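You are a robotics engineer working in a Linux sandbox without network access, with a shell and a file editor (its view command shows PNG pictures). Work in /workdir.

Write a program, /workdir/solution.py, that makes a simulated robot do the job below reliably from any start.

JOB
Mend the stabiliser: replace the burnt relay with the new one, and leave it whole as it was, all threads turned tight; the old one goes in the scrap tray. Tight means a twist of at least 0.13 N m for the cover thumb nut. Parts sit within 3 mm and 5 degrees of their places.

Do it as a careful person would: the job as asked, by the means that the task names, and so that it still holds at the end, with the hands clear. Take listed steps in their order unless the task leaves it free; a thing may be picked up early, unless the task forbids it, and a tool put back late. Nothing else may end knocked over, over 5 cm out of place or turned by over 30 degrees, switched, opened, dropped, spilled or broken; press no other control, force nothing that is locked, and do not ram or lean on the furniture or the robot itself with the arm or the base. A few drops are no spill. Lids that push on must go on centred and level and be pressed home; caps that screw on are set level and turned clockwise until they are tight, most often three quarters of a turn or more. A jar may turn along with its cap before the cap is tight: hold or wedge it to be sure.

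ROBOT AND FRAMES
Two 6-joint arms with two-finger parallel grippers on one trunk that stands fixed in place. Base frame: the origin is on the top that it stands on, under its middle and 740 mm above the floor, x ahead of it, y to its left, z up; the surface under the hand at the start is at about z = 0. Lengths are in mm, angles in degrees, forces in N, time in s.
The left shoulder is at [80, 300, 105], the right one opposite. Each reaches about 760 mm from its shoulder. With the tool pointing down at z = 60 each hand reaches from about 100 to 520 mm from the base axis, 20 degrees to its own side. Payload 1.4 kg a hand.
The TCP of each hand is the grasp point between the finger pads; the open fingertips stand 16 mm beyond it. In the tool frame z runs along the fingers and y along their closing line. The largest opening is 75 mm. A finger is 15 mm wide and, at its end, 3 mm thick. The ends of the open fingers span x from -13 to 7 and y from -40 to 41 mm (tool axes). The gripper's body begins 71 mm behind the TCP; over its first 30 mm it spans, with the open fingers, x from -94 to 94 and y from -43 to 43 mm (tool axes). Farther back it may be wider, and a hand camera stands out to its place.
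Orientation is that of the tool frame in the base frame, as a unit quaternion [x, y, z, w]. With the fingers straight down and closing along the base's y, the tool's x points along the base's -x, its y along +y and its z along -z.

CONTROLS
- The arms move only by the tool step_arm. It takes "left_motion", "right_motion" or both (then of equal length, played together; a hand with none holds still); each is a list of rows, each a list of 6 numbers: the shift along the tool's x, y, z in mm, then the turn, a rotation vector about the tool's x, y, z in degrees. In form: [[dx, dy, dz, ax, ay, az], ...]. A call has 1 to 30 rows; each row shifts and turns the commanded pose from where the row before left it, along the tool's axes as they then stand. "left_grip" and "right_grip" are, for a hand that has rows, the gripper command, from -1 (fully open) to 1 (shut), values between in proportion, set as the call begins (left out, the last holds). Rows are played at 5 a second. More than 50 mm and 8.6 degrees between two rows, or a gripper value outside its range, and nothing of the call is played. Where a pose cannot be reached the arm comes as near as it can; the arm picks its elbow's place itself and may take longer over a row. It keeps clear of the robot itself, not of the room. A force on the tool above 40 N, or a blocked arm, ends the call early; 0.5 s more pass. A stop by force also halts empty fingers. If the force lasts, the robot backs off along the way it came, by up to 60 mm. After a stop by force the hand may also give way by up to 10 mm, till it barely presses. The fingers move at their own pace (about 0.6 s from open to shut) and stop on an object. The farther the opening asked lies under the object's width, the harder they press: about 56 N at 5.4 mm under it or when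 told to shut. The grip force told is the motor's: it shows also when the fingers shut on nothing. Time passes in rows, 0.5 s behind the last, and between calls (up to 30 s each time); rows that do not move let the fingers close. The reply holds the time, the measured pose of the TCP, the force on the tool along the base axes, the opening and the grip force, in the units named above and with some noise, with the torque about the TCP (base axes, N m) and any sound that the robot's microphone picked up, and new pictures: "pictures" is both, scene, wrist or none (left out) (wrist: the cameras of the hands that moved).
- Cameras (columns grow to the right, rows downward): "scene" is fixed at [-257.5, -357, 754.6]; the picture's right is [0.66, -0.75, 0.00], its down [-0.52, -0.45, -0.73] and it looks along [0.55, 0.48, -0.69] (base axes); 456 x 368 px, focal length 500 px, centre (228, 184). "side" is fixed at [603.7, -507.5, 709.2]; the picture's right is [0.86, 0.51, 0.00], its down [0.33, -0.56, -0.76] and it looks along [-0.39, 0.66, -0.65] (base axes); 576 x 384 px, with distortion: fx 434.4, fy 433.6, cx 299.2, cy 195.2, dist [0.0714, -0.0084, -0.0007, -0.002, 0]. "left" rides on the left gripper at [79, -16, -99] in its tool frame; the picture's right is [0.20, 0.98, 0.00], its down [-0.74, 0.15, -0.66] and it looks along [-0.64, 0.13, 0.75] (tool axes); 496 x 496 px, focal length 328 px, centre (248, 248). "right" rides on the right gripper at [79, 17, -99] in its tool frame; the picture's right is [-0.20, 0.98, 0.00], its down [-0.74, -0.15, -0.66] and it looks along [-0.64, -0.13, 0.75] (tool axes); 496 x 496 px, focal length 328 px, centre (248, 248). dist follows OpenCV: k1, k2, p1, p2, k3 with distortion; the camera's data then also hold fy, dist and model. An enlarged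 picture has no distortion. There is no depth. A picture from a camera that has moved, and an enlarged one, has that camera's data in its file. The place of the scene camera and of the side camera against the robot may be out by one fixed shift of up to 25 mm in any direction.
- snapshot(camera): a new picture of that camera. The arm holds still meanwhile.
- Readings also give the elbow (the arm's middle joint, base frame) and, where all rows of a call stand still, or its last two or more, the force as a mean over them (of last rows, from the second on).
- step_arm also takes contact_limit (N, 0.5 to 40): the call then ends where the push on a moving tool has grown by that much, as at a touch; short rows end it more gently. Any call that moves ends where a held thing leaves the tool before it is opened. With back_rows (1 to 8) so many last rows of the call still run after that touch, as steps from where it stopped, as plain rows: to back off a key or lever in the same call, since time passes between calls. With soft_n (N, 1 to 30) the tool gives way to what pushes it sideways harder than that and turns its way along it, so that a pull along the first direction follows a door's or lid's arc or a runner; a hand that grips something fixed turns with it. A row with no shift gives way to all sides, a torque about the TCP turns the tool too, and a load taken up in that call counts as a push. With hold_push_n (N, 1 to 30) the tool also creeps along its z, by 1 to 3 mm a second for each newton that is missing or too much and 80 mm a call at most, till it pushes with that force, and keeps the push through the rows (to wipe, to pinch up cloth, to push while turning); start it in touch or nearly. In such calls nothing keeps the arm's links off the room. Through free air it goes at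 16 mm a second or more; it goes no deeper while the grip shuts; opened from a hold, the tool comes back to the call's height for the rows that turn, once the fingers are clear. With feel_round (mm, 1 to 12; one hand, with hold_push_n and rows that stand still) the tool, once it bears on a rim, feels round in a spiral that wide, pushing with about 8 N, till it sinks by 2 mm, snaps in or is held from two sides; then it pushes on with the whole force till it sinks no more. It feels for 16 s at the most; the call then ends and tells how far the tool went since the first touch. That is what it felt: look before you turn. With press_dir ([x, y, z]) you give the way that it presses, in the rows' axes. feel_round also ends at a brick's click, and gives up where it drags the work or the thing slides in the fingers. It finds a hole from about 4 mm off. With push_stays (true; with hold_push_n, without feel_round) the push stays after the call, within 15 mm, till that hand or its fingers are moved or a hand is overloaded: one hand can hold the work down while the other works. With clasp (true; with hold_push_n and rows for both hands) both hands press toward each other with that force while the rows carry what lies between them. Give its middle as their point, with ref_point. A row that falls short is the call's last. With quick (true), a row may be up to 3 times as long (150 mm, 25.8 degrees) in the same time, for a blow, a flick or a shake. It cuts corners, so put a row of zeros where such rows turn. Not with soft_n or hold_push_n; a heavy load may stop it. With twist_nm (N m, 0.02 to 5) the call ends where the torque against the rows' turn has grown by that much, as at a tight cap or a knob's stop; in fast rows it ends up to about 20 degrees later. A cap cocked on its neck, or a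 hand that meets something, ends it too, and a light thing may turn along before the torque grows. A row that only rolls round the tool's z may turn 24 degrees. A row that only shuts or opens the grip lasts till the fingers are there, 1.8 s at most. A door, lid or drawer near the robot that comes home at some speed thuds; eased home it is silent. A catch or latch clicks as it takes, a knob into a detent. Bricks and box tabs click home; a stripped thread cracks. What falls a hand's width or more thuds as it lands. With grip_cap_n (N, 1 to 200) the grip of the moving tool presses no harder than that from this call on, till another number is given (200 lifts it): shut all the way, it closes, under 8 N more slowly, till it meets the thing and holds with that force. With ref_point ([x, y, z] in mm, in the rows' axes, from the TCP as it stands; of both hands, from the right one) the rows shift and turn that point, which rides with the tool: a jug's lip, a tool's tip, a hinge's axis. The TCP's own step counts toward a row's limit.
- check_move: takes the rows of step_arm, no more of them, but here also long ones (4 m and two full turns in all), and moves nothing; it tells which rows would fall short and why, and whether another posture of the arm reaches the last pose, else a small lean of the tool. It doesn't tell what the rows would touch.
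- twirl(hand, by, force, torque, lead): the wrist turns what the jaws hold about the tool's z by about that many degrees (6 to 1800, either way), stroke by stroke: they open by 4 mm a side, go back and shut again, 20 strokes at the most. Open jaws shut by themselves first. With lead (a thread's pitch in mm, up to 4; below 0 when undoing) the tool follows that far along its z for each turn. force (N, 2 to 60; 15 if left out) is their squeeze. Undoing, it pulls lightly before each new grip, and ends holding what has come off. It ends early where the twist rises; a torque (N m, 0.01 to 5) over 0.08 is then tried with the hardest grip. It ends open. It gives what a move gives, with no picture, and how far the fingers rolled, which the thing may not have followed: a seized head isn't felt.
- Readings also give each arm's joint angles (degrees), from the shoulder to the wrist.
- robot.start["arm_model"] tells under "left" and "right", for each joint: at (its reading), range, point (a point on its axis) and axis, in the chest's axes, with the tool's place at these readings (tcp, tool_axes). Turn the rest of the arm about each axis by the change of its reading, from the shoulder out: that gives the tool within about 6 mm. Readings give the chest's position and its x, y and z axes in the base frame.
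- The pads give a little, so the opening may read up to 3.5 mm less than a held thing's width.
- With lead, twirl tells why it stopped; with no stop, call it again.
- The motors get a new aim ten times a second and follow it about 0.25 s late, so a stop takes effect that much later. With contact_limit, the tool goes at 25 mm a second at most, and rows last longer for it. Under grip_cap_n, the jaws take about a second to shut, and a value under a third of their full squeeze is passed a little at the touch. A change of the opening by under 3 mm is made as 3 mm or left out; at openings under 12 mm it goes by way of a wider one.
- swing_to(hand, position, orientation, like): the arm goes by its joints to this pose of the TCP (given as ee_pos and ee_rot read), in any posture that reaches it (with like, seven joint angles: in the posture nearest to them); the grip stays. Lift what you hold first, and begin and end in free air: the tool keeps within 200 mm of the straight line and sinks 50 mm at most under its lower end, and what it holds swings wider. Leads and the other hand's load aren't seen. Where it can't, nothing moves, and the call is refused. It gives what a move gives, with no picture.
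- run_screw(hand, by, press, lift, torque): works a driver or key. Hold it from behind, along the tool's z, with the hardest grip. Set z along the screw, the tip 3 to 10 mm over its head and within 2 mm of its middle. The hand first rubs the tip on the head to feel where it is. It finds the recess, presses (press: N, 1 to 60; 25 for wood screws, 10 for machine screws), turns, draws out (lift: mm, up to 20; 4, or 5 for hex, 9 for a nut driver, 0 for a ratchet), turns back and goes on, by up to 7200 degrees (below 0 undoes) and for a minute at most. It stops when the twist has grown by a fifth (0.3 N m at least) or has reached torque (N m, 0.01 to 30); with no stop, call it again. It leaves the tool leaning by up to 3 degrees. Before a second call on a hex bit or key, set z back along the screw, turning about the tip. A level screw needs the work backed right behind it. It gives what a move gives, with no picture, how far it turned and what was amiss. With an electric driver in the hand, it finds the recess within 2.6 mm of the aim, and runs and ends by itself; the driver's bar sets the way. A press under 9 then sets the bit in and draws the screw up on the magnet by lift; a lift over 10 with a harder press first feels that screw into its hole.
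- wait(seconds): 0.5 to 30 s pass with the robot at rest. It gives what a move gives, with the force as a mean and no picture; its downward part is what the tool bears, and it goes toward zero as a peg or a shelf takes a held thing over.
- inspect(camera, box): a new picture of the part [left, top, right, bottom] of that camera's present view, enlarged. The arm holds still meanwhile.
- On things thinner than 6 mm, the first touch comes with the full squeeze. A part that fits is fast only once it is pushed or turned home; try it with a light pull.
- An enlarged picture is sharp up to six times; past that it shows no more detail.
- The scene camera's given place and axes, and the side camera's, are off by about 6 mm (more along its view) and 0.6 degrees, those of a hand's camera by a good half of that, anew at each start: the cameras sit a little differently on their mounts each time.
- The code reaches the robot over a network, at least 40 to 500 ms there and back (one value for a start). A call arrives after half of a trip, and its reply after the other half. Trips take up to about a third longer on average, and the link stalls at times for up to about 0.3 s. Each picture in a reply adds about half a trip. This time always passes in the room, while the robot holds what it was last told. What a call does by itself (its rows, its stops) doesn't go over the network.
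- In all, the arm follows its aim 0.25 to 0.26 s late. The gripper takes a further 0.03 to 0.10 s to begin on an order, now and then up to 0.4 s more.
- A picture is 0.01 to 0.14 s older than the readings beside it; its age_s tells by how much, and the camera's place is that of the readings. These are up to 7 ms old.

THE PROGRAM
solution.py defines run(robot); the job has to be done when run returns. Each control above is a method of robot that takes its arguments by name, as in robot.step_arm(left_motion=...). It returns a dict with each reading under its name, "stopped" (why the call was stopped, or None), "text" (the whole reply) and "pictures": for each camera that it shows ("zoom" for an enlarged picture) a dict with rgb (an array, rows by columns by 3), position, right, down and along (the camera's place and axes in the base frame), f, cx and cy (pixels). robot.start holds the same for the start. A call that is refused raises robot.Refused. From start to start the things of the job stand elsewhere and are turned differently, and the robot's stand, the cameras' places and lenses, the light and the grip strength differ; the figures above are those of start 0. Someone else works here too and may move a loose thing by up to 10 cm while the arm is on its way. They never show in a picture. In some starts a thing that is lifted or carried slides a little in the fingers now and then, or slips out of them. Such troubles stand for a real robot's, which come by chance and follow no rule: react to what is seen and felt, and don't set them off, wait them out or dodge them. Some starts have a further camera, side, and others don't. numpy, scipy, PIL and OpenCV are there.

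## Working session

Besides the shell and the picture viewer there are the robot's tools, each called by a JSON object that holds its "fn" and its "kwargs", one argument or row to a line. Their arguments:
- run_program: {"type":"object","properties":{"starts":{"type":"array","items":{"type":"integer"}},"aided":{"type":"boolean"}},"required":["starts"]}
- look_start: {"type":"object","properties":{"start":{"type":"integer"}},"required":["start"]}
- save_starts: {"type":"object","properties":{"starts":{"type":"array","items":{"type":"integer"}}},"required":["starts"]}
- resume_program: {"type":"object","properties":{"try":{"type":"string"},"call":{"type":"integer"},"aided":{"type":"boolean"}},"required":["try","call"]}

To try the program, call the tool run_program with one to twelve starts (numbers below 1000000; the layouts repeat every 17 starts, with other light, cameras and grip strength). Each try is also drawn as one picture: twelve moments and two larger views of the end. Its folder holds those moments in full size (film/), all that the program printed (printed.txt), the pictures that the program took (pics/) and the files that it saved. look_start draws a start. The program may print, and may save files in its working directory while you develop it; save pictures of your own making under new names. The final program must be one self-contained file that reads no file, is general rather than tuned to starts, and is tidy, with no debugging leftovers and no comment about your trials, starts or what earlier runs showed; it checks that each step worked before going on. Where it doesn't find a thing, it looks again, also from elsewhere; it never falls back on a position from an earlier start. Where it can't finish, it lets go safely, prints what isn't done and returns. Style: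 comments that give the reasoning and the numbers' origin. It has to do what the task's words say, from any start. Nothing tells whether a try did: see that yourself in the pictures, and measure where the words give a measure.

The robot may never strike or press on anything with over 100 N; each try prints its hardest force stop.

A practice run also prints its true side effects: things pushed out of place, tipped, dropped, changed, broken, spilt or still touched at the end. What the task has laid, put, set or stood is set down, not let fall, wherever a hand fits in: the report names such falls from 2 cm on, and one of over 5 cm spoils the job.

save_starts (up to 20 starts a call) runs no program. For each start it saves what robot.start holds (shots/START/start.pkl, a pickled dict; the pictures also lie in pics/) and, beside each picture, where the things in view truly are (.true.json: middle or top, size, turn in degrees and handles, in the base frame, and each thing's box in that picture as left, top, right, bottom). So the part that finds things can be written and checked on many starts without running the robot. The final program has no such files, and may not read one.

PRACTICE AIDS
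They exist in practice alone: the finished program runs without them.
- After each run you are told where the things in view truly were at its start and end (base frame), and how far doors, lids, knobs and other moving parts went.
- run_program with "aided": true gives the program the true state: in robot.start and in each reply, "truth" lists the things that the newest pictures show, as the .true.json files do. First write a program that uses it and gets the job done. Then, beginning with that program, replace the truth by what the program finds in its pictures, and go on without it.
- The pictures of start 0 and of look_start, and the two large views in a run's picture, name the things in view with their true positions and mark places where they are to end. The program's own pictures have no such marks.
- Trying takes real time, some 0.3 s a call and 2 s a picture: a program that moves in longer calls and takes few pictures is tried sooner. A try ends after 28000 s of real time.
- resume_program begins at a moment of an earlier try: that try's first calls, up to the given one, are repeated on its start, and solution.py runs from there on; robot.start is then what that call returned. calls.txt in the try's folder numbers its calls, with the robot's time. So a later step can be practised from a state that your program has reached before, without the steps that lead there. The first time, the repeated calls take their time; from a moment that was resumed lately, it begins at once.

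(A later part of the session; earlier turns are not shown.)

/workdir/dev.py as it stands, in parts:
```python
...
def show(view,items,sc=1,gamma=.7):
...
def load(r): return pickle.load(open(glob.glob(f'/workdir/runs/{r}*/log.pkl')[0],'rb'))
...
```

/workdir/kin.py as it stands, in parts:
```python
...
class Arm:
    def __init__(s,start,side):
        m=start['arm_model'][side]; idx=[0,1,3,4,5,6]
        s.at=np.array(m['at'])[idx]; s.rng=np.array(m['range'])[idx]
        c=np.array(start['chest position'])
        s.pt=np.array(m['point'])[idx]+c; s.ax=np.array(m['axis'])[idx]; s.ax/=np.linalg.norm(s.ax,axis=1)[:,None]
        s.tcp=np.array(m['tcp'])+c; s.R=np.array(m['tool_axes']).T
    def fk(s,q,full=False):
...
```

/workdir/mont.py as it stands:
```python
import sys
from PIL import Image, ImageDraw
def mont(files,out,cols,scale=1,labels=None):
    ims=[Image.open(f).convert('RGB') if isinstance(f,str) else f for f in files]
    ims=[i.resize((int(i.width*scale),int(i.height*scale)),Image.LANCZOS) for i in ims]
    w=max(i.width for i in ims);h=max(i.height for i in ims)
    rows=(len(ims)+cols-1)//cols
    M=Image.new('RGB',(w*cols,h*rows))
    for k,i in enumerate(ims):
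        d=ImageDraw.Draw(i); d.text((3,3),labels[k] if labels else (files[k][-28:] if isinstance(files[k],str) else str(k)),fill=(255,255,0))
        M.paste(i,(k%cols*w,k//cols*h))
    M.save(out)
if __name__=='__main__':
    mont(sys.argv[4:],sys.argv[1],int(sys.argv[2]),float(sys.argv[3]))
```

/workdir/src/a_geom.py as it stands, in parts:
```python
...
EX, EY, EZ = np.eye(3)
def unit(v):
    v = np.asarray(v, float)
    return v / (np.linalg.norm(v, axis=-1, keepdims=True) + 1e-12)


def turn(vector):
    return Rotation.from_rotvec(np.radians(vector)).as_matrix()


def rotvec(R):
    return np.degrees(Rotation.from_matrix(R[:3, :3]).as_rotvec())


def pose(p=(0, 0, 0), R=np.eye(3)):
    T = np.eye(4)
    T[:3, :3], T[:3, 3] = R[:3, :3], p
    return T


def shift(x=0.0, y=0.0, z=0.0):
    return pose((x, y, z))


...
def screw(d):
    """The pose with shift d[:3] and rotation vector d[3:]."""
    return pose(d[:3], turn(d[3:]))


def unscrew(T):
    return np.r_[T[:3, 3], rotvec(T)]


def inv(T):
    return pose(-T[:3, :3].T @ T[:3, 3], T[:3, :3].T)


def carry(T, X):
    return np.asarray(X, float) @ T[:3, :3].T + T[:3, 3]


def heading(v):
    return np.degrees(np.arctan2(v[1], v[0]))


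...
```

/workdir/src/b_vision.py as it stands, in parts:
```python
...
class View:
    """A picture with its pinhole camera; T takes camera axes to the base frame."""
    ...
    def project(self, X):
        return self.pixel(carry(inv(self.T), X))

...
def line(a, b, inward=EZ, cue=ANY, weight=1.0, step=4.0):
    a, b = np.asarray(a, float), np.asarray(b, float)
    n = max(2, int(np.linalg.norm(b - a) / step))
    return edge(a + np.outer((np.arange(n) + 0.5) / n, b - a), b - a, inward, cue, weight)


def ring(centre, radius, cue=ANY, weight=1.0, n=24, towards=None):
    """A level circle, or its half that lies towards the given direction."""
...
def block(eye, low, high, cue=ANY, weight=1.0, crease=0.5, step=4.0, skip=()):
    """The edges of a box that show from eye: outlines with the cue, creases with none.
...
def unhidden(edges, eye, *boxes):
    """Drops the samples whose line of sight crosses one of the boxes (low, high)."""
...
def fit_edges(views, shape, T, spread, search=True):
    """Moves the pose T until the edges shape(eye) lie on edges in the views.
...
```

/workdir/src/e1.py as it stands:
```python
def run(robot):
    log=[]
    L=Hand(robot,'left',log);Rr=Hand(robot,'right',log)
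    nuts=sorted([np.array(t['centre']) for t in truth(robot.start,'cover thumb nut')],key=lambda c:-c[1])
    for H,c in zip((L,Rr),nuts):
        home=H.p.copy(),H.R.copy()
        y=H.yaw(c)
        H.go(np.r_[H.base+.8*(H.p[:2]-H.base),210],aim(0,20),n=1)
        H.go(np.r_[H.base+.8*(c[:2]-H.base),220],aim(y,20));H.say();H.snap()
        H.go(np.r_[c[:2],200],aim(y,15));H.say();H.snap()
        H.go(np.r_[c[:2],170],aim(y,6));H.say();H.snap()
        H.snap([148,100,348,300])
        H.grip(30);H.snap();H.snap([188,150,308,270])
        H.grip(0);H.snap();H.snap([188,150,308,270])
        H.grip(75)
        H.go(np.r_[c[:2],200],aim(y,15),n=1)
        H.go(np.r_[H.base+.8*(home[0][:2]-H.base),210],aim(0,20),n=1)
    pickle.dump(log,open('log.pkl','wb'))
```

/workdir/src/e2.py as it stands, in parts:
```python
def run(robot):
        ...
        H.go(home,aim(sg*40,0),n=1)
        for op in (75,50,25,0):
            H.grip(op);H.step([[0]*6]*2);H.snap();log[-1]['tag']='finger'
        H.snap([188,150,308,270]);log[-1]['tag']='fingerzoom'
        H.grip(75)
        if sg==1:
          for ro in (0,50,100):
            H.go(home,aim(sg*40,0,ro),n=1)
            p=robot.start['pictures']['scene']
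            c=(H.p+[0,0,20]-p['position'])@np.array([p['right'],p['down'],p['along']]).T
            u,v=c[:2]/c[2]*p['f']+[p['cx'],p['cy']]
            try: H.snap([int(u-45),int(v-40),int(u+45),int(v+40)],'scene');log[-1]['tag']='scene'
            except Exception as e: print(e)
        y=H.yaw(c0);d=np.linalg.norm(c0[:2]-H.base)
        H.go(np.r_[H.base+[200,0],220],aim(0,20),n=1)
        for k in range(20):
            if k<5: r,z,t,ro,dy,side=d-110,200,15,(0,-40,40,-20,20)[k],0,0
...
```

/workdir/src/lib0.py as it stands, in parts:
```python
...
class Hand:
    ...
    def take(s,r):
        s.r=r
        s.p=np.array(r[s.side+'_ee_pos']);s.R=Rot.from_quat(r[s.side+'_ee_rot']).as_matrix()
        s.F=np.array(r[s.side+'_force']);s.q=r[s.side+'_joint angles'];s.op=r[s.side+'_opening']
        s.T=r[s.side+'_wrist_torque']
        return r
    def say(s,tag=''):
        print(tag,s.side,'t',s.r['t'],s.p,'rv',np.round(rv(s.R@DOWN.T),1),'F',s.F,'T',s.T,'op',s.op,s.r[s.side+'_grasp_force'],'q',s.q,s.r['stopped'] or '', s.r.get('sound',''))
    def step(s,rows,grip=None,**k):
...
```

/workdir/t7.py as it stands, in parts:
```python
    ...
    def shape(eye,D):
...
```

```bash
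cd /workdir; python3 - <<'E'
import re
s=open('src/a_geom.py').read()
s=s.replace("return Rotation.from_rotvec(np.radians(vector)).as_matrix()","return cv2.Rodrigues(np.radians(np.asarray(vector, float)))[0]")
open('src/a_geom.py','w').write(s)
E
cat > src/c_shapes.py <<'E'

# ------------------------------------------------------------------ shapes
# Sizes were measured by fitting these outlines to many pictures. The stabiliser's frame lies on
# the table under its middle; x points from its front panel to its back, y along its length.

COVER_BOX = ((-60.9, -93, 45.6), (60.9, 93, 122))
HANDLE_BOX = ((-5.5, -39, 141), (5.5, 39, 151))
STUDS = (np.array([-36.0, 72, 0]), np.array([36.0, -72, 0]))
COVER_TOP, STUD_TOP, NUT_HEIGHT, NUT_RADIUS = 122.0, 133.0, 13.0, 11.2


def cover_shape(eye, nuts=()):
    rows = [block(eye, *COVER_BOX, BLUE, 1, 0.4, step=5)]
    rows += [ring(STUDS[i] + (COVER_TOP + NUT_HEIGHT - 0.15) * EZ, NUT_RADIUS, YELLOW) for i in nuts]
    handle = block(eye, *HANDLE_BOX, np.negative(BLUE), 0.5, 0, step=5)
    return np.vstack([unhidden(np.vstack(rows), eye, HANDLE_BOX), handle])


def closed_shape(eye):
    return cover_shape(eye, (0, 1))


def nut_shape(eye):
    """A thumb nut, with the origin in the middle of its underside."""
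    top = (NUT_HEIGHT - 0.15) * EZ
    return np.vstack([ring(top, NUT_RADIUS, YELLOW, n=48)])


# The fingers' outlines as the left hand's camera sees them (the right hand is its mirror image):
# which finger, whether the edge is its back, and the two ends as x, way out from the pad, z.
FINGER_EDGES = (
    (-1, True, (6.17, 2.68, 14.78), (6.16, 7.21, -9.86)),
    (-1, True, (6.46, 6.40, -9.86), (6.39, 24.82, -53.1)),
    (-1, False, (-3.99, -0.98, 14.0), (-56.87, 2.85, -40.94)),
    (1, True, (6.55, 3.36, 10.97), (6.53, 8.66, -18.8)),
    (1, True, (6.77, 9.70, -18.8), (6.35, 22.25, -48.21)),
    (1, False, (-4.88, -0.41, 13.81), (-51.25, 2.24, -36.91)),
    (1, False, (7.85, 0.23, 14.15), (-3.9, 0.2, 14.38)),
)
# Hulls that hide things from the camera: a finger (as above) and the rail that carries both.
FINGER_HULLS = (
    ((8, -1, 16.5), (-5, -1, 16.5), (8, 3.5, 16.5), (-5, 3.5, 16.5), (8, 9, -14), (8, -1, -14), (-30, 0, -14)),
    ((8, 8, -12), (8, -1, -12), (-28, 0, -12), (8, 28, -56), (8, 0, -56), (-72, 2, -56), (-72, 28, -56)),
)


def finger_points(points, finger, opening, mirror):
    points = np.array(points, float)
    points[:, 1] = mirror * finger * (points[:, 1] + opening / 2)
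    return points


def finger_shape(opening, mirror):
    rows = []
    for finger, back, a, b in FINGER_EDGES:
        a, b = finger_points([a, b], finger, opening, mirror)
        inward = mirror * finger * (-EY if back else EY)
        rows.append(line(a + 0.1 * (b - a), b - 0.1 * (b - a), inward, DARK, 1, 1.5 if b[2] > -20 else 3))
    return np.vstack(rows)

E
cat > src/d_arm.py <<'E'

# -------------------------------------------------------------------- arms

class Stuck(Exception):
    """A step that can't be finished; the text tells what went wrong."""


def tool_axes(yaw, tilt=0.0, roll=0.0):
    """Fingers down, tipped by tilt towards the heading yaw and rolled about themselves."""
    return turn(yaw * EZ) @ turn(-tilt * EY) @ np.diag([-1.0, 1, -1]) @ turn(roll * EZ)


class Arm:
    """One arm. self.T is where its fingers truly are: the reading, corrected by the joints' zero
    errors, which calibrate() finds from pictures."""

    def __init__(self, robot, side):
        self.robot, self.side = robot, side
        self.mirror = 1 if side == "left" else -1
        start = robot.start
        model = start["arm_model"][side]
        self.joints = [i for i, (low, high) in enumerate(model["range"]) if high > low]
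        chest = pose(start["chest position"], np.array(start["chest axes"]).T)
        self.home = np.array(model["at"])[self.joints]
        self.limits = np.array(model["range"])[self.joints]
        self.points = carry(chest, np.array(model["point"])[self.joints])
        self.axes = unit(np.array(model["axis"])[self.joints] @ chest[:3, :3].T)
        self.tool = chest @ pose(model["tcp"], Rotation.from_matrix(np.array(model["tool_axes"]).T).as_matrix())
        self.base = self.points[0] * [1, 1, 0]
        # The fingers meet 1.5 mm to the side of the TCP that the readings give.
        self.pads = shift(0, -1.5 * self.mirror, 0)
        self.zero = np.zeros(6)
        self.note(start)
        self.given_mount = inv(self.read) @ View(start["pictures"][side]).T
        self.mount = inv(self.pads) @ self.given_mount

    # -- kinematics

    def chain(self, q):
        """The tool's pose, and a point and the direction of each joint's axis."""
        R, t, points, axes = np.eye(3), np.zeros(3), [], []
        for point, axis, angle in zip(self.points, self.axes, q - self.home):
            points.append(R @ point + t)
            axes.append(R @ axis)
            R = R @ turn(axis * angle)
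            t = points[-1] - R @ point
        return pose(t, R) @ self.tool, np.array(points), np.array(axes)

    def true_pose(self, q, zero=None):
        return self.chain(q + (self.zero if zero is None else zero))[0] @ self.pads

    def solve(self, T, q=None, margin=1.0):
        """The joint readings that put the fingers at T, and by how many mm they miss it."""
        goal = T @ inv(self.pads)
        if q is None:
            q = self.home.copy()
            q[0] += self.axes[0, 2] * (heading(T[:3, 3] - self.base) - heading(self.tool[:3, 3] - self.base))
        low, high = self.limits[:, 0] + margin, self.limits[:, 1] - margin
        q = np.clip(q, low, high)
        for _ in range(40):
            at, points, axes = self.chain(q + self.zero)
            # A turn counts like the shift that it causes 100 mm away.
            miss = np.r_[goal[:3, 3] - at[:3, 3], 100 * np.radians(rotvec(goal[:3, :3] @ at[:3, :3].T))]
            if np.linalg.norm(miss) < 0.02:
                break
            J = np.r_[np.cross(axes, at[:3, 3] - points).T, 100 * axes.T]
            pull = J.T @ miss
            J = J * ~(((q <= low) & (pull < 0)) | ((q >= high) & (pull > 0)))
            dq = np.degrees(np.linalg.solve(J.T @ J + 9 * np.eye(6), J.T @ miss))
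            if abs(dq).max() < 0.003:
                break
            q = np.clip(q + dq * min(1, 30 / abs(dq).max()), low, high)
        return q, np.linalg.norm(miss)

    # -- readings

    def note(self, reply):
        key = self.side + "_"
        self.reply = reply
        self.read = pose(reply[key + "ee_pos"], Rotation.from_quat(reply[key + "ee_rot"]).as_matrix())
        self.q = np.array(reply[key + "joint angles"])[self.joints]
        self.force = np.array(reply.get(key + "mean force", reply[key + "force"]))
        self.opening, self.squeeze = reply[key + "opening"], reply[key + "grasp_force"]
        return reply

    def error(self, zero=None):
        return self.true_pose(self.q, zero) @ inv(self.chain(self.q)[0])

    @property
    def T(self):
        return self.error() @ self.read

    @property
    def p(self):
        return self.T[:3, 3]

    # -- pictures

    def view_of(self, picture):
        view = View(picture)
        view.q, view.read = self.q, view.T @ inv(self.given_mount)
        view.tool = self.error() @ view.read
        view.T = view.tool @ self.mount
        for finger in (-1, 1):
            for hull in FINGER_HULLS:
                uv = view.project(carry(view.tool, finger_points(hull, finger, self.opening, self.mirror)))
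                cv2.fillConvexPoly(view.hidden, cv2.convexHull(np.int32(uv)), 1)
        rail = [(x, y, z) for x in (-90, 20) for y in (-90, 90) for z in (-59, -75)]
        cv2.fillConvexPoly(view.hidden, cv2.convexHull(np.int32(view.project(carry(view.tool, rail)))), 1)
        grow = 2 * int(2 * view.f / 328) + 1
        view.hidden = cv2.dilate(view.hidden, np.ones((grow, grow), np.uint8))
        return view

    def look(self, at=None, radius=30.0):
        """A picture from the hand's camera; with at, an enlarged one of the ball around it."""
        if at is None:
            return self.view_of(self.robot.snapshot(camera=self.side)["pictures"][self.side])
        whole = self.robot.start["pictures"][self.side]
        box = zoom_box(whole, carry(inv(self.T @ self.mount), at), radius)
        return self.view_of(self.robot.inspect(camera=self.side, box=box)["pictures"]["zoom"])

    # -- motion

    def play(self, rows, grip=None, **options):
        options[self.side + "_motion"] = np.round(rows, 3).tolist()
        if grip is not None:
            options[self.side + "_grip"] = float(np.clip(1 - grip / 37.5, -1, 1))
        return self.note(self.robot.step_arm(**options))["stopped"]

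    def rest(self, rows=2, grip=None, **options):
        return self.play(np.zeros((rows, 6)), grip, **options)

    def follow(self, postures, **options):
        """Plays the rows that lead through these joint readings; tells why it stopped, if it did."""
        poses = [self.read] + [self.chain(q)[0] for q in postures]
        rows = [unscrew(inv(a) @ b) for a, b in zip(poses, poses[1:])]
        for i in range(0, len(rows), 30):
            stopped = self.play(rows[i:i + 30], **options)
            if stopped:
                return stopped
        return None

    def straight(self, T, mm=20.0, degrees=6.0):
        """Joint readings along the straight way to T."""
        start, q, postures = self.T, self.q, []
        way, twist = T[:3, 3] - start[:3, 3], rotvec(inv(start) @ T)
        n = int(np.ceil(max(np.linalg.norm(way) / mm, np.linalg.norm(twist) / degrees, 1e-3)))
        for k in np.arange(1, n + 1) / n:
            q = self.solve(pose(start[:3, 3] + k * way, start[:3, :3] @ turn(k * twist)), q)[0]
            postures.append(q)
        return postures

    def move(self, T, tol=1.5, tries=4, mm=20.0, degrees=6.0, **options):
        """Goes straight to T. The joints' friction leaves the hand a few mm short, so the rest is
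        sent again until the readings are within tol (mm, and half as many degrees)."""
        for _ in range(tries):
            postures = self.straight(T, mm, degrees)
            stopped = self.follow(postures, **options)
            if stopped:
                return stopped
            miss = unscrew(inv(self.read) @ self.chain(postures[-1])[0])
            if np.linalg.norm(miss[:3]) < tol and np.linalg.norm(miss[3:]) < max(tol / 2, 0.6):
                break
        return None

    def sweep(self, goal):
        """Goes to the joint readings goal, all joints evenly."""
        a, b = self.chain(self.q)[0], self.chain(goal)[0]
        n = int(np.ceil(max(abs(goal - self.q).sum() / 14, abs(goal - self.q).max() / 4.5,
                            np.linalg.norm(rotvec(inv(a) @ b)) / 6, 1)))
        return self.follow(np.linspace(self.q, goal, n + 1)[1:])

    def facing(self, p, tilt=0.0, roll=0.0):
        """The pose at p with the fingers tipped away from this arm's base."""
        return pose(p, tool_axes(heading(np.asarray(p) - self.base), tilt, roll))

    def find_mount(self):
        """The camera sits up to 10 mm off its given place; the fingers' outlines tell how far."""
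        view = self.look()
        view.hidden[:] = 0
        fit = fit_edges([view], lambda eye: finger_shape(self.opening, self.mirror), view.tool,
                        [4, 4, 4, 0.35, 0.35, 0.35])
        if fit.quality > 0.7:
            self.mount = inv(fit.T) @ view.T
        return fit


def zoom_box(picture, Xc, radius):
    """The box around a ball at Xc (camera axes), kept inside the picture and under 6 times."""
    h, w = picture["rgb"].shape[:2]
    half = np.clip(picture["f"] * radius / max(Xc[2], 1), min(h, w) / 12, min(h, w) / 2)
    u, v = Xc[:2] / max(Xc[2], 1) * picture["f"] + [picture["cx"], picture["cy"]]
    u, v = np.clip(u, half, w - half), np.clip(v, half, h - half)
    return [int(u - half), int(v - half), int(u + half), int(v + half)]


def seen_from(view, T, mm, degrees, own=(0, 0, 0, 0, 0, 0)):
    """The uncertainty of a thing's pose T: its own, and that of the camera that shows it."""
    A = np.eye(6)
    A[:3, 3:] = np.cross(carry(inv(T), view.T[:3, 3]), np.eye(3)).T * np.pi / 180
    return A @ np.diag(np.repeat([mm, degrees], 3) ** 2.0) @ A.T + np.diag(np.square(own, dtype=float))


def calibrate(sights, guess):
    """Finds the joints' zero errors and the stabiliser's pose on the table from sights of it:
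    (arm, view, fit). Zero errors are about 1 degree at the big joints and 2 at the wrist."""
    arms = list(dict.fromkeys(arm for arm, _, _ in sights))

    def place(x):
        return guess @ screw(np.r_[x[0], x[1], 0, 0, 0, x[2]])

    def residuals(x):
        out = [x[:3] / [30, 30, 10], x[3:] / np.tile([1, 1, 1, 2, 2, 2.5], len(arms))]
        for arm, view, fit in sights:
            zero = x[3:].reshape(-1, 6)[arms.index(arm)]
            camera = arm.true_pose(view.q, zero) @ inv(arm.chain(view.q)[0]) @ view.read @ arm.mount
            # Play in the gears and sag leave about 0.6 mm and 0.15 degrees that no zero explains.
            root = np.linalg.cholesky(fit.cov + seen_from(view, fit.T, 0.6, 0.15))
            out.append(np.linalg.solve(root, unscrew(inv(fit.T) @ view.T @ inv(camera) @ place(x))))
        return np.concatenate(out)

    x = least_squares(residuals, np.r_[0, 0, 0, np.concatenate([arm.zero for arm in arms])], loss="soft_l1").x
    for arm, zero in zip(arms, x[3:].reshape(-1, 6)):
        arm.zero = zero
    return place(x)

E
cat > src/z_dbg.py <<'E'

import pickle
np.set_printoptions(precision=1,suppress=True,linewidth=170)
LOG=[]
def truth(r,name): return [t for t in r['truth'] if t['name']==name]
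def say(a,tag=''):
    T=a.T;r=a.reply
    extra={k:v for k,v in r.items() if not(k in('text','t','truth','pictures','stopped') or k.startswith(('left_','right_','chest','left joints','right joints')))}
    print(tag,a.side[0],r['t'],T[:3,3],'z',np.round(T[:3,2]*57.3,1),'F',a.force,'Tq',r[a.side+'_wrist_torque'],'op',a.opening,a.squeeze,'q',a.q,(r['stopped'] or '')[:110],extra or '')
def keep(tag,v,**k):
    LOG.append(dict(tag=tag,rgb=np.uint8(np.clip(v.rgb+.5,0,255)),f=v.f,c=v.c,T=v.T,hidden=np.packbits(v.hidden),tool=getattr(v,'tool',None),**k));return v
def dump(): pickle.dump(LOG,open('log.pkl','wb'))
def tell(a,*names):
    r=a.robot.snapshot(camera='scene');r2=a.robot.snapshot(camera=a.side)
    seen={(t['name'],tuple(t['centre'])):t for t in r['truth']+r2['truth'] if 'centre' in t}
    print('   truth',[(k[0],k[1],t['yaw'],t['tilt']) for k,t in seen.items() if any(n in k[0] for n in names)])
def setup(robot):
    L,R=Arm(robot,'left'),Arm(robot,'right')
    c=truth(robot.start,'voltage stabiliser')[0]['centre'];S=shift(c[0],c[1],0);sights=[]
    for a in(L,R):
        a.move(a.facing(a.base+[200,a.mirror*100,150]),tries=1)
        f=a.find_mount();print(a.side,f.quality,unscrew(a.pads@a.mount@inv(a.given_mount)))
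        d=S[:3,3]-a.base;r=np.linalg.norm(d)
        a.sweep(a.solve(a.facing(a.base+[200,0,220],20))[0])
        for back,z,tilt,roll in((110,220,20,0),(110,200,15,40),(60,240,25,0),(110,200,15,-40)):
            a.sweep(a.solve(a.facing(a.base+unit(d)*(r-back)+z*EZ,tilt,roll))[0]);a.rest(1)
            v=a.look();f=fit_edges([v],closed_shape,S,seen_from(v,S,8,2.5));keep('cal',v,fit=f.T)
            if f.quality>.6:sights.append((a,v,f))
            S=calibrate(sights,S)
        a.sweep(a.solve(a.facing(a.base+[200,0,220],20))[0])
    print(unscrew(S),L.zero,R.zero,[round(s[2].quality,2) for s in sights])
    return L,R,S
def save_state(L,R,**k):
    print('STATE',repr(dict(zero=[L.zero.round(3).tolist(),R.zero.round(3).tolist()],mount=[unscrew(a.mount).round(3).tolist() for a in(L,R)],**k)))
E
cat >> dev.py <<'E'
def asview(l):
    v=View.__new__(View);v.rgb=l['rgb'].astype(np.float32);v.h,v.w=v.rgb.shape[:2];v.f=l['f'];v.c=l['c'];v.T=l['T'].copy();v.tool=l['tool']
    v.hidden=np.unpackbits(l['hidden'])[:v.h*v.w].reshape(v.h,v.w).copy();return v
E
cat > mk.sh <<'E'
#!/bin/bash
cd /workdir; cat src/[a-y]_*.py src/z_dbg.py "$@" > solution.py; python3 -m py_compile solution.py
E
chmod +x mk.sh; mkdir -p x; mv src/e1.py src/e2.py src/lib0.py x/
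cat > x/e3.py <<'E'
def run(robot):
  try:
    L,R,S=setup(robot)
    a=L;c=carry(S,STUDS[0])
    a.sweep(a.solve(a.facing(c+200*EZ,15))[0])
    a.move(a.facing(c+165*EZ,2),grip=36);say(a)
    for z in(165,141):
        a.move(a.facing(c+z*EZ,0),tol=.8,tries=6);say(a)
        v=a.look();f=fit_edges([v],closed_shape,S,seen_from(v,S,2,.5));keep('n',v,fit=f.T);print(f.quality,unscrew(f.T))
        c=carry(f.T,STUDS[0]+128*EZ)-128*EZ
    a.rest(4,grip=0,grip_cap_n=15);say(a);keep('held',a.look());keep('heldz',a.look(a.p-10*EZ,25))
    a.rest(3,grip=30,grip_cap_n=200)
    for k in range(4):
        r=a.note(robot.twirl(hand='left',by=-720,force=25,lead=-1.0));say(a);print(r['text'].split('chest axes')[1][55:]);tell(a,'nut','volt')
  finally: dump()
E
./mk.sh x/e3.py
```

```text
(no output)
```

{"fn": "run_program", "kwargs": {
  "starts": [0],
  "aided": true
}}

```text
start 0: the program ran to its end; ended at 265 s after 57 calls; force stops 0; side effects: wj cover is still touched; picture: runs/006_start0/film.png
truly, at the start (base frame, mm): stabiliser cover middle [253.0, 10.0, 99.0], turned -90.0 degrees; new relay middle [359.0, 175.0, 18.0], turned 20.0 degrees; cover thumb nut middle [289.0, -62.0, 129.0], turned -90.0 degrees; cover thumb nut middle [217.0, 82.0, 129.0], turned -90.0 degrees; scrap top [238.0, -220.0, 4.0], turned -90.0 degrees; scrap tray middle [238.0, -220.0, 13.0], turned -90.0 degrees; relay holder middle [223.0, 210.0, 10.0], turned -90.0 degrees; leaflet middle [547.0, 65.0, 133.0], turned -99.0 degrees; voltage stabiliser middle [253.0, 10.0, 67.0], turned -90.0 degrees
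truly, at the end (base frame, mm): stabiliser cover middle [253.0, 10.0, 99.0], turned -90.0 degrees; new relay middle [359.0, 175.0, 18.0], turned 20.0 degrees; cover thumb nut middle [289.0, -62.0, 129.0], turned -90.0 degrees; cover thumb nut middle [217.0, 82.0, 129.0], turned 5.0 degrees; scrap top [238.0, -220.0, 4.0], turned -90.0 degrees; voltage stabiliser middle [253.0, 10.0, 67.0], turned -90.0 degrees; relay holder middle [223.0, 210.0, 10.0], turned -90.0 degrees; scrap tray middle [238.0, -220.0, 13.0], turned -90.0 degrees; leaflet middle [547.0, 65.0, 133.0], turned -99.0 degrees
oat64(0.92), np.float64(0.89), np.float64(0.9), np.float64(0.94), np.float64(0.95), np.float64(0.97), np.float64(0.94)]
 l 64.5 [213.1  80.6 165.1] z [  0.9  -1.5 -57.3] F [-2.7  2.2 -1.1] Tq [-0.01, 0.04, 0.0] op 36.0 0.1 q [54.3  7.2 86.7 82.9 88.9 -0.8]  
 l 65.6 [213.5  81.1 164.7] z [ -0.1   0.1 -57.3] F [-3.4  3.6 -3.8] Tq [-0.04, -0.01, 0.04] op 36.0 0.1 q [54.2  8.9 85.2 84.6 88.9 -0.9]  
0.9449071108263932 [247.5  10.3  -0.8   0.2   0.2  -0.9]
 l 68.8 [213.2  82.6 140.1] z [  0.    0.1 -57.3] F [ 0.4 -2.5  1.1] Tq [0.02, 0.02, 0.06] op 36.0 0.0 q [54.2  7.9 92.  78.7 89.  -1.2]  
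0.9519368723098997 [247.8   9.4  -0.3   0.1   0.1  -0.8]
 l 72.5 [212.  82. 140.] z [ -0.2  -0.3 -57.3] F [ 0.7 -1.9  0.9] Tq [0.08, 0.05, -0.02] op 21.1 13.6 q [54.2  7.8 92.1 78.6 88.5 -1.2]  
 l 144.6 [218.4  80.7 138.9] z [  0.9  -0.9 -57.3] F [ 0.8 -0.8  0.5] Tq [0.0, -0.05, 0.03] op 74.9 0.1 q [ 45.7  -7.3 107.8  76.9  88.9 117.8]  {'fingers rolled': -102.0, 'strokes': 4}
ingers rolled: -102.0
strokes: 4
   truth [('cover thumb nut', (289.0, -62.0, 129.0), -90.0, 0), ('cover thumb nut', (217.0, 82.0, 129.0), 5.0, 0), ('voltage stabiliser', (253.0, 10.0, 67.0), -90.0, 0)]
 l 171.4 [215.4  84.6 138.1] z [ -1.2  -0.2 -57.3] F [ 1.1 -2.3  0.7] Tq [0.14, -0.07, 0.02] op 19.5 20.9 q [ 44.9  -6.6 107.3  78.5  88.  117.5] the arm has no room for the strokes {'fingers rolled': -3.0, 'strokes': 3}
ingers rolled: -3.0
strokes: 3
stopped: the arm has no room for the strokes
   truth [('cover thumb nut', (289.0, -62.0, 129.0), -90.0, 0), ('cover thumb nut', (217.0, 82.0, 129.0), 6.0, 0), ('voltage stabiliser', (253.0, 10.0, 67.0), -90.0, 0)]
 l 196.4 [216.1  85.7 138.5] z [ -2.3  -0.3 -57.3] F [-0.6 -2.3  1.2] Tq [0.07, -0.12, 0.04] op 19.5 22.3 q [ 44.1  -6.2 107.   79.2  87.1 117.5] the arm has no room for the strokes {'fingers rolled': -3.0, 'strokes': 3}
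ingers rolled: -3.0
strokes: 3
stopped: the arm has no room for the strokes
   truth [('cover thumb nut', (289.0, -62.0, 129.0), -90.0, 0), ('cover thumb nut', (217.0, 82.0, 129.0), 6.0, 0), ('voltage stabiliser', (253.0, 10.0, 67.0), -90.0, 0)]
 l 263.0 [215.9  87.7 138.5] z [ -2.4  -1.9 -57.2] F [-0.8  0.   3.6] Tq [0.0, -0.06, -0.04] op 74.9 0.0 q [ 43.   -7.6 108.4  78.2  85.8 117.3]  {'fingers rolled': -3.0, 'strokes': 3}
ingers rolled: -3.0
strokes: 3
   truth [('cover thumb nut', (289.0, -62.0, 129.0), -90.0, 0), ('cover thumb nut', (217.0, 82.0, 129.0), 5.0, 0), ('voltage stabiliser', (253.0, 10.0, 67.0), -90.0, 0)]
```

```bash
cd /workdir; head -12 runs/006*/printed.txt | cut -c1-600
```

```text
left 1.0 [ 0.9  1.1 -5.1 -0.1  0.3  0. ]
right 0.978494623655914 [-3.3  3.8  3.1  0.3  0.1 -0.2]
[248.8   8.5   0.    0.    0.   -0.7] [0.5 0.4 0.2 0.8 1.1 0.7] [-1.1  0.5  0.4  1.7 -0.3 -4.4] [np.float64(0.94), np.float64(0.92), np.float64(0.89), np.float64(0.9), np.float64(0.94), np.float64(0.95), np.float64(0.97), np.float64(0.94)]
 l 64.5 [213.1  80.6 165.1] z [  0.9  -1.5 -57.3] F [-2.7  2.2 -1.1] Tq [-0.01, 0.04, 0.0] op 36.0 0.1 q [54.3  7.2 86.7 82.9 88.9 -0.8]  
 l 65.6 [213.5  81.1 164.7] z [ -0.1   0.1 -57.3] F [-3.4  3.6 -3.8] Tq [-0.04, -0.01, 0.04] op 36.0 0.1 q [54.2  8.9 85.2 84.6 88.9 -0.9]  
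0.9449071108263932 [247.5  10.3  -0.8   0.2   0.2  -0.9]
 l 68.8 [213.2  82.6 140.1] z [  0.    0.1 -57.3] F [ 0.4 -2.5  1.1] Tq [0.02, 0.02, 0.06] op 36.0 0.0 q [54.2  7.9 92.  78.7 89.  -1.2]  
0.9519368723098997 [247.8   9.4  -0.3   0.1   0.1  -0.8]
 l 72.5 [212.  82. 140.] z [ -0.2  -0.3 -57.3] F [ 0.7 -1.9  0.9] Tq [0.08, 0.05, -0.02] op 21.1 13.6 q [54.2  7.8 92.1 78.6 88.5 -1.2]  
 l 144.6 [218.4  80.7 138.9] z [  0.9  -0.9 -57.3] F [ 0.8 -0.8  0.5] Tq [0.0, -0.05, 0.03] op 74.9 0.1 q [ 45.7  -7.3 107.8  76.9  88.9 117.8]  {'fingers rolled': -102.0, 'strokes': 4}
ingers rolled: -102.0
strokes: 4
```

View /workdir/runs/006_start0/film.png

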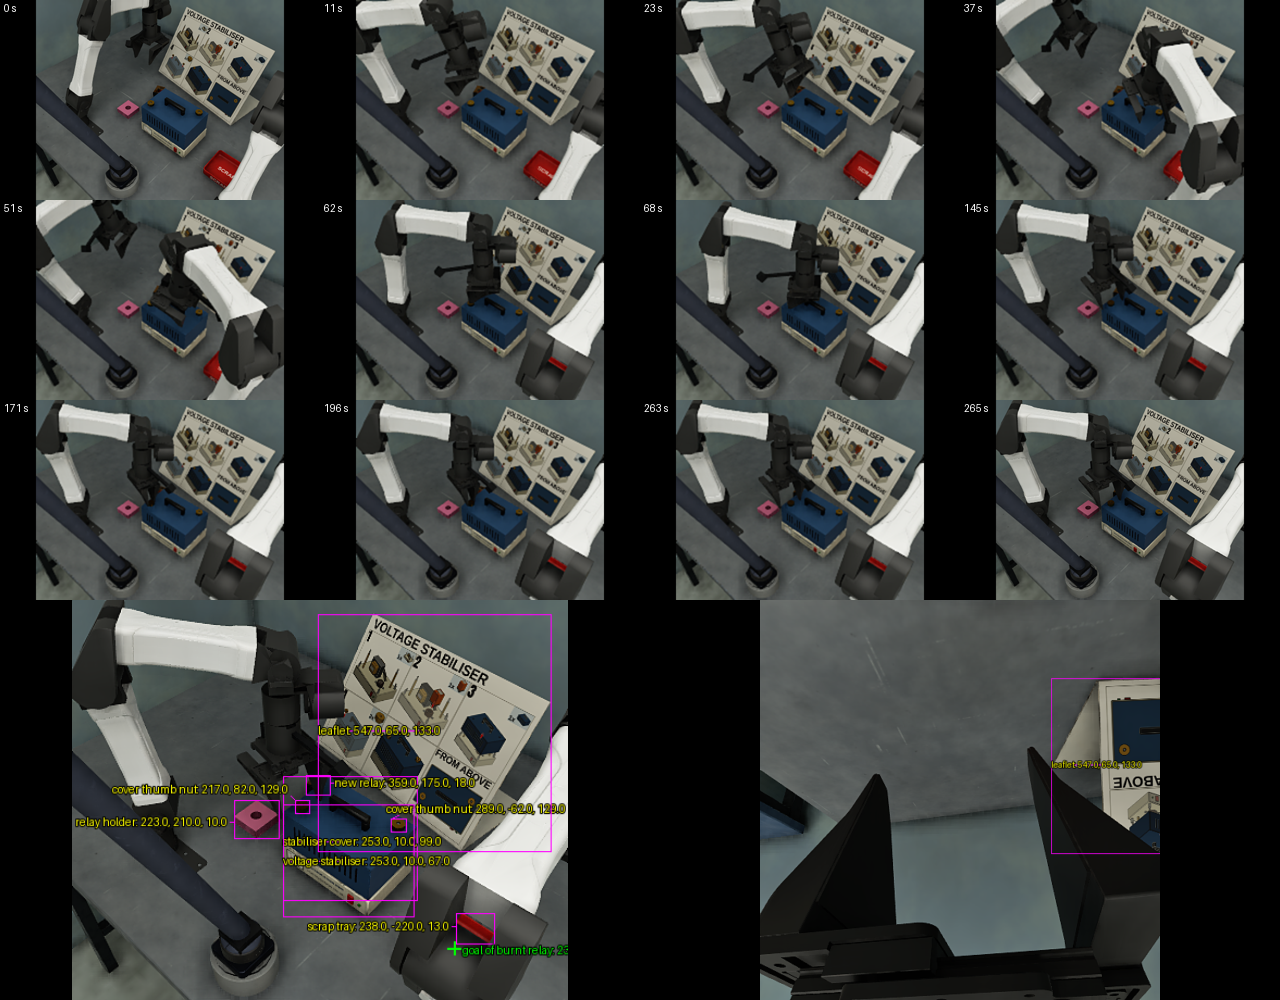

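```bash
cd /workdir; tail -22 runs/006*/calls.txt | tr '\n' ';'; python3 - <<'E'
from dev import *
L=load('006')
mont([show(asview(l),[(closed_shape,l['fit'])] if 'fit' in l else []) for l in L[-4:]],'v/a.png',4,.9)
E
```

```text
36 64.5 s step_arm;37 65.6 s step_arm;38 66.1 s snapshot;39 67.7 s step_arm;40 68.8 s step_arm;41 69.3 s snapshot;42 72.5 s step_arm;43 73.0 s snapshot;44 73.5 s inspect;45 75.5 s step_arm;46 144.6 s twirl;47 145.0 s snapshot;48 145.8 s snapshot;49 171.4 s twirl;50 171.9 s snapshot;51 172.5 s snapshot;52 196.4 s twirl;53 196.9 s snapshot;54 197.7 s snapshot;55 263.0 s twirl;56 263.5 s snapshot;57 264.1 s snapshot;
```

View /workdir/v/a.png

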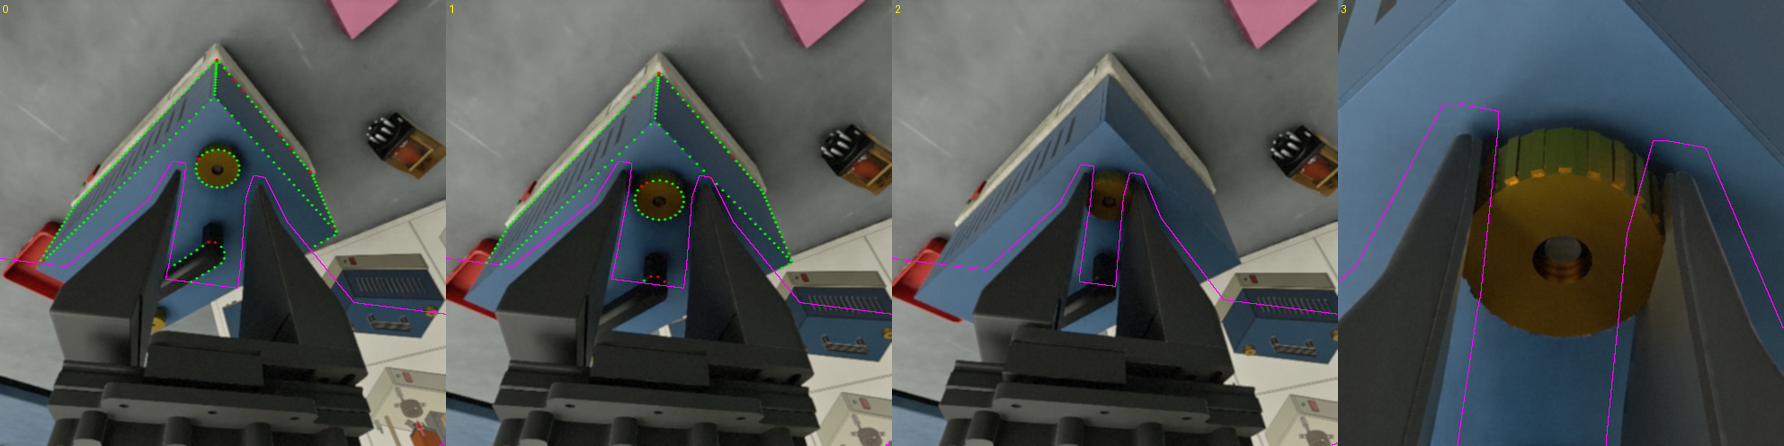

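```bash
cd /workdir; cat > x/e3.py <<'E'
def roll_to(a,c,r0,r1,z0,z1,**k):
    n=int(np.ceil(abs(r1-r0)/8));q=a.q;P=[]
    for t in np.arange(1,n+1)/n:
        q=a.solve(a.facing(c+(z0+t*(z1-z0))*EZ,0,r0+t*(r1-r0)),q)[0];P.append(q)
    q0=a.solve(a.facing(c+z0*EZ,0,r0),a.q)[0]
    poses=[a.chain(q)[0] for q in [q0]+P]
    return a.play([unscrew(inv(x)@y) for x,y in zip(poses,poses[1:])],**k)
def run(robot):
  try:
    L,R,S=setup(robot)
    a=L;c=carry(S,STUDS[0])
    a.sweep(a.solve(a.facing(c+200*EZ,15))[0])
    a.move(a.facing(c+165*EZ,2),grip=32)
    for z in(165,142):
        a.move(a.facing(c+z*EZ,0),tol=.8,tries=6);say(a)
        v=a.look();f=fit_edges([v],closed_shape,S,seen_from(v,S,2,.5));keep('n',v,fit=f.T);print(f.quality,unscrew(f.T))
        c=carry(f.T,STUDS[0]+128*EZ)-128*EZ
    z=142;roll_to(a,c,0,100,z,z);say(a,'back')
    for k in range(8):
        a.rest(2,grip=0,grip_cap_n=30);say(a,'shut')
        roll_to(a,c,100,-100,z,z+.55);z+=.55;say(a,'turned');tell(a,'nut')
        a.rest(2,grip=32);
        roll_to(a,c,-100,100,z,z);say(a,'back')
  finally: dump()
E
./mk.sh x/e3.py
```

```text
(no output)
```

{"fn": "run_program", "kwargs": {
  "starts": [0],
  "aided": true
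}}

```text
start 0: the program ran to its end; ended at 213 s after 93 calls; force stops 0; side effects: none; picture: runs/007_start0/film.png
truly, at the start (base frame, mm): stabiliser cover middle [253.0, 10.0, 99.0], turned -90.0 degrees; new relay middle [359.0, 175.0, 18.0], turned 20.0 degrees; cover thumb nut middle [289.0, -62.0, 129.0], turned -90.0 degrees; cover thumb nut middle [217.0, 82.0, 129.0], turned -90.0 degrees; scrap top [238.0, -220.0, 4.0], turned -90.0 degrees; scrap tray middle [238.0, -220.0, 13.0], turned -90.0 degrees; relay holder middle [223.0, 210.0, 10.0], turned -90.0 degrees; leaflet middle [547.0, 65.0, 133.0], turned -99.0 degrees; voltage stabiliser middle [253.0, 10.0, 67.0], turned -90.0 degrees
truly, at the end (base frame, mm): stabiliser cover middle [253.0, 10.0, 99.0], turned -90.0 degrees; new relay middle [359.0, 175.0, 18.0], turned 20.0 degrees; cover thumb nut middle [289.0, -62.0, 129.0], turned -90.0 degrees; cover thumb nut middle [217.0, 82.0, 133.0], turned 58.0 degrees; scrap top [238.0, -220.0, 4.0], turned -90.0 degrees; voltage stabiliser middle [253.0, 10.0, 67.0], turned -90.0 degrees; relay holder middle [223.0, 210.0, 10.0], turned -90.0 degrees; scrap tray middle [238.0, -220.0, 13.0], turned -90.0 degrees; leaflet middle [547.0, 65.0, 133.0], turned -99.0 degrees
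, 0), ('cover thumb nut', (217.0, 82.0, 131.0), -22.0, 0)]
back l 145.3 [213.4  82.1 148.1] z [  0.4  -0.9 -57.3] F [ 0.5 -3.8  3.4] Tq [0.06, -0.04, 0.05] op 31.7 0.0 q [ 63.8  -2.7 101.4  78.9  88.9 -90.3]  
shut l 147.2 [213.4  82.5 147.5] z [  0.5  -0.9 -57.3] F [ 0.6 -1.3  0.4] Tq [0.01, -0.02, 0.02] op 20.8 27.5 q [ 63.8  -2.9 101.7  78.7  88.9 -90.5]  
turned l 153.2 [212.8  79.9 147.5] z [  0.3  -0.7 -57.3] F [ 0.9 -1.1 -0.7] Tq [-0.09, -0.15, -0.11] op 20.8 27.4 q [ 45.   -3.  101.9  79.   88.6  89.2]  
   truth [('cover thumb nut', (289.0, -62.0, 129.0), -90.0, 0), ('cover thumb nut', (217.0, 82.0, 131.0), 174.0, 0)]
back l 162.1 [213.5  82.4 149.9] z [  0.4  -0.9 -57.3] F [ 1.6 -2.8  2.1] Tq [0.0, 0.01, 0.04] op 32.0 0.2 q [ 63.8  -2.8 101.1  79.3  88.8 -90.3]  
shut l 164.1 [213.4  82.5 149.3] z [  0.5  -1.1 -57.3] F [ 1.8 -2.3  1.4] Tq [0.09, 0.12, 0.01] op 20.5 27.6 q [ 63.8  -3.2 101.6  78.9  88.8 -91. ]  
turned l 170.1 [212.8  79.8 149. ] z [  0.4  -1.1 -57.3] F [ 1.5 -3.3  2.8] Tq [0.09, 0.01, -0.11] op 19.5 27.8 q [ 44.9  -3.3 101.8  78.9  88.3  88.9]  
   truth [('cover thumb nut', (289.0, -62.0, 129.0), -90.0, 0), ('cover thumb nut', (217.0, 82.0, 132.0), 21.0, 0)]
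back l 179.2 [213.8  81.6 150.3] z [  0.2  -0.8 -57.3] F [ 3.6 -4.   2.7] Tq [0.05, 0.05, 0.02] op 31.7 0.2 q [ 63.8  -2.4 100.6  79.5  88.8 -90.2]  
shut l 180.9 [213.4  82.3 150.2] z [  0.4  -1.1 -57.3] F [ 1.2 -2.2  1.7] Tq [0.02, 0.04, 0.08] op 20.8 27.5 q [ 63.7  -3.  101.1  79.3  88.8 -90.9]  
turned l 187.0 [212.4  79.9 150. ] z [  0.4  -1.1 -57.3] F [ 2.9 -4.6  1.6] Tq [0.12, 0.01, -0.07] op 20.8 26.1 q [ 45.   -3.3 101.6  79.1  88.3  88.9]  
   truth [('cover thumb nut', (289.0, -62.0, 129.0), -90.0, 0), ('cover thumb nut', (217.0, 82.0, 132.0), -144.0, 0)]
back l 196.5 [213.   82.  150.9] z [  0.2  -0.8 -57.3] F [ 2.2 -3.4  2.3] Tq [0.01, 0.05, 0.05] op 31.7 0.1 q [ 63.9  -2.6 100.6  79.7  88.8 -90.4]  
shut l 198.3 [212.8  82.1 151.2] z [  0.5  -1.1 -57.3] F [ 1.8 -2.2  1.6] Tq [0.0, 0.06, 0.01] op 20.8 27.4 q [ 64.   -3.1 101.   79.4  88.9 -90.4]  
turned l 204.3 [213.1  80.3 150.8] z [  0.5  -1.3 -57.3] F [ 3.  -5.8  1.6] Tq [0.06, -0.04, -0.09] op 20.5 25.3 q [ 44.8  -3.4 101.5  79.2  88.3  88.8]  
   truth [('cover thumb nut', (289.0, -62.0, 129.0), -90.0, 0), ('cover thumb nut', (217.0, 82.0, 133.0), 58.0, 0)]
back l 213.2 [212.3  83.1 152.1] z [  0.3  -0.7 -57.3] F [ 0.5 -1.8  1.6] Tq [-0.04, 0.01, 0.06] op 32.3 0.1 q [ 63.9  -2.7 100.5  80.   88.8 -90.4]
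```

```bash
cd /workdir; tail -n +8 runs/007*/printed.txt | sed "s/('cover thumb nut', (289.0, -62.0, 129.0), -90.0, 0), //" | cut -c1-200 | head -22
```

```text
back l 77.6 [214.2  81.6 143.8] z [  0.4  -0.8 -57.3] F [-0.1  0.3 -0.9] Tq [0.01, -0.01, 0.07] op 32.3 0.0 q [ 63.8  -2.6 102.3  78.   88.9 -90.5]  
shut l 79.5 [213.6  82.4 143.4] z [  0.4  -0.7 -57.3] F [ 1.1 -0.3  0.4] Tq [0.05, 0.11, -0.04] op 20.1 26.0 q [ 63.9  -2.7 102.5  78.   89.  -90.5]  
turned l 85.5 [212.2  79.6 143.4] z [  0.   -0.8 -57.3] F [ 1.3 -3.8  1.3] Tq [-0.07, -0.19, -0.07] op 19.8 28.1 q [ 45.1  -2.9 102.7  78.1  88.4  88.9]  
   truth [('cover thumb nut', (217.0, 82.0, 129.0), 111.0, 0)]
back l 94.3 [213.   81.9 144.8] z [  0.3  -0.8 -57.3] F [0.1 0.  0.3] Tq [-0.04, 0.06, 0.02] op 31.7 0.1 q [ 63.9  -2.7 102.1  78.3  88.9 -90.4]  
shut l 96.0 [212.6  82.  144.4] z [  0.4  -0.9 -57.3] F [ 1.1 -1.3  1. ] Tq [-0.03, 0.05, 0.02] op 20.8 27.0 q [ 64.   -3.  102.4  78.1  88.8 -90.6]  
turned l 102.0 [213.1  80.4 144.7] z [  0.4  -0.9 -57.3] F [ 2.1 -3.9  2.6] Tq [0.23, 0.04, -0.08] op 20.8 26.0 q [ 44.9  -3.2 102.7  78.1  88.5  89.3]  
   truth [('cover thumb nut', (217.0, 82.0, 130.0), -53.0, 0)]
back l 111.3 [213.3  82.3 145.9] z [  0.2  -0.8 -57.3] F [ 1.6 -2.7  2.3] Tq [0.02, 0.03, 0.05] op 31.7 0.1 q [ 63.8  -2.7 101.9  78.5  88.8 -90.3]  
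shut l 113.3 [213.2  82.3 145.9] z [  0.3  -0.9 -57.3] F [ 1.1 -1.7  0.9] Tq [0.03, 0.08, -0.02] op 20.5 27.4 q [ 63.8  -2.9 102.1  78.4  88.8 -90.9]  
turned l 119.3 [212.8  80.2 145.8] z [  0.2  -1.  -57.3] F [ 2.3 -2.8  3.1] Tq [-0.02, -0.08, -0.05] op 20.1 27.5 q [ 44.9  -3.2 102.4  78.4  88.4  89.3]  
   truth [('cover thumb nut', (217.0, 82.0, 130.0), 151.0, 0)]
back l 128.1 [212.7  82.4 146.5] z [  0.1  -0.9 -57.3] F [ 2.2 -2.5  2.2] Tq [0.02, 0.0, 0.08] op 32.3 0.0 q [ 63.9  -2.8 101.8  78.7  88.7 -90.4]  
shut l 130.0 [212.7  82.  146.3] z [  0.4  -1.  -57.3] F [ 1.3 -0.6  0.5] Tq [-0.04, 0.09, 0.01] op 20.5 26.5 q [ 63.9  -2.9 101.9  78.5  88.8 -90.5]  
turned l 136.0 [213.7  81.  146.7] z [  0.7  -0.7 -57.3] F [ 2.8 -2.9  1.5] Tq [0.07, -0.11, -0.12] op 19.5 26.9 q [ 45.   -3.3 102.3  78.6  89.   89.4]  
   truth [('cover thumb nut', (217.0, 82.0, 131.0), -22.0, 0)]
back l 145.3 [213.4  82.1 148.1] z [  0.4  -0.9 -57.3] F [ 0.5 -3.8  3.4] Tq [0.06, -0.04, 0.05] op 31.7 0.0 q [ 63.8  -2.7 101.4  78.9  88.9 -90.3]  
shut l 147.2 [213.4  82.5 147.5] z [  0.5  -0.9 -57.3] F [ 0.6 -1.3  0.4] Tq [0.01, -0.02, 0.02] op 20.8 27.5 q [ 63.8  -2.9 101.7  78.7  88.9 -90.5]  
turned l 153.2 [212.8  79.9 147.5] z [  0.3  -0.7 -57.3] F [ 0.9 -1.1 -0.7] Tq [-0.09, -0.15, -0.11] op 20.8 27.4 q [ 45.   -3.  101.9  79.   88.6  89.2]  
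   truth [('cover thumb nut', (217.0, 82.0, 131.0), 174.0, 0)]
back l 162.1 [213.5  82.4 149.9] z [  0.4  -0.9 -57.3] F [ 1.6 -2.8  2.1] Tq [0.0, 0.01, 0.04] op 32.0 0.2 q [ 63.8  -2.8 101.1  79.3  88.8 -90.3]  
shut l 164.1 [213.4  82.5 149.3] z [  0.5  -1.1 -57.3] F [ 1.8 -2.3  1.4] Tq [0.09, 0.12, 0.01] op 20.5 27.6 q [ 63.8  -3.2 101.6  78.9  88.8 -91. ]  
```

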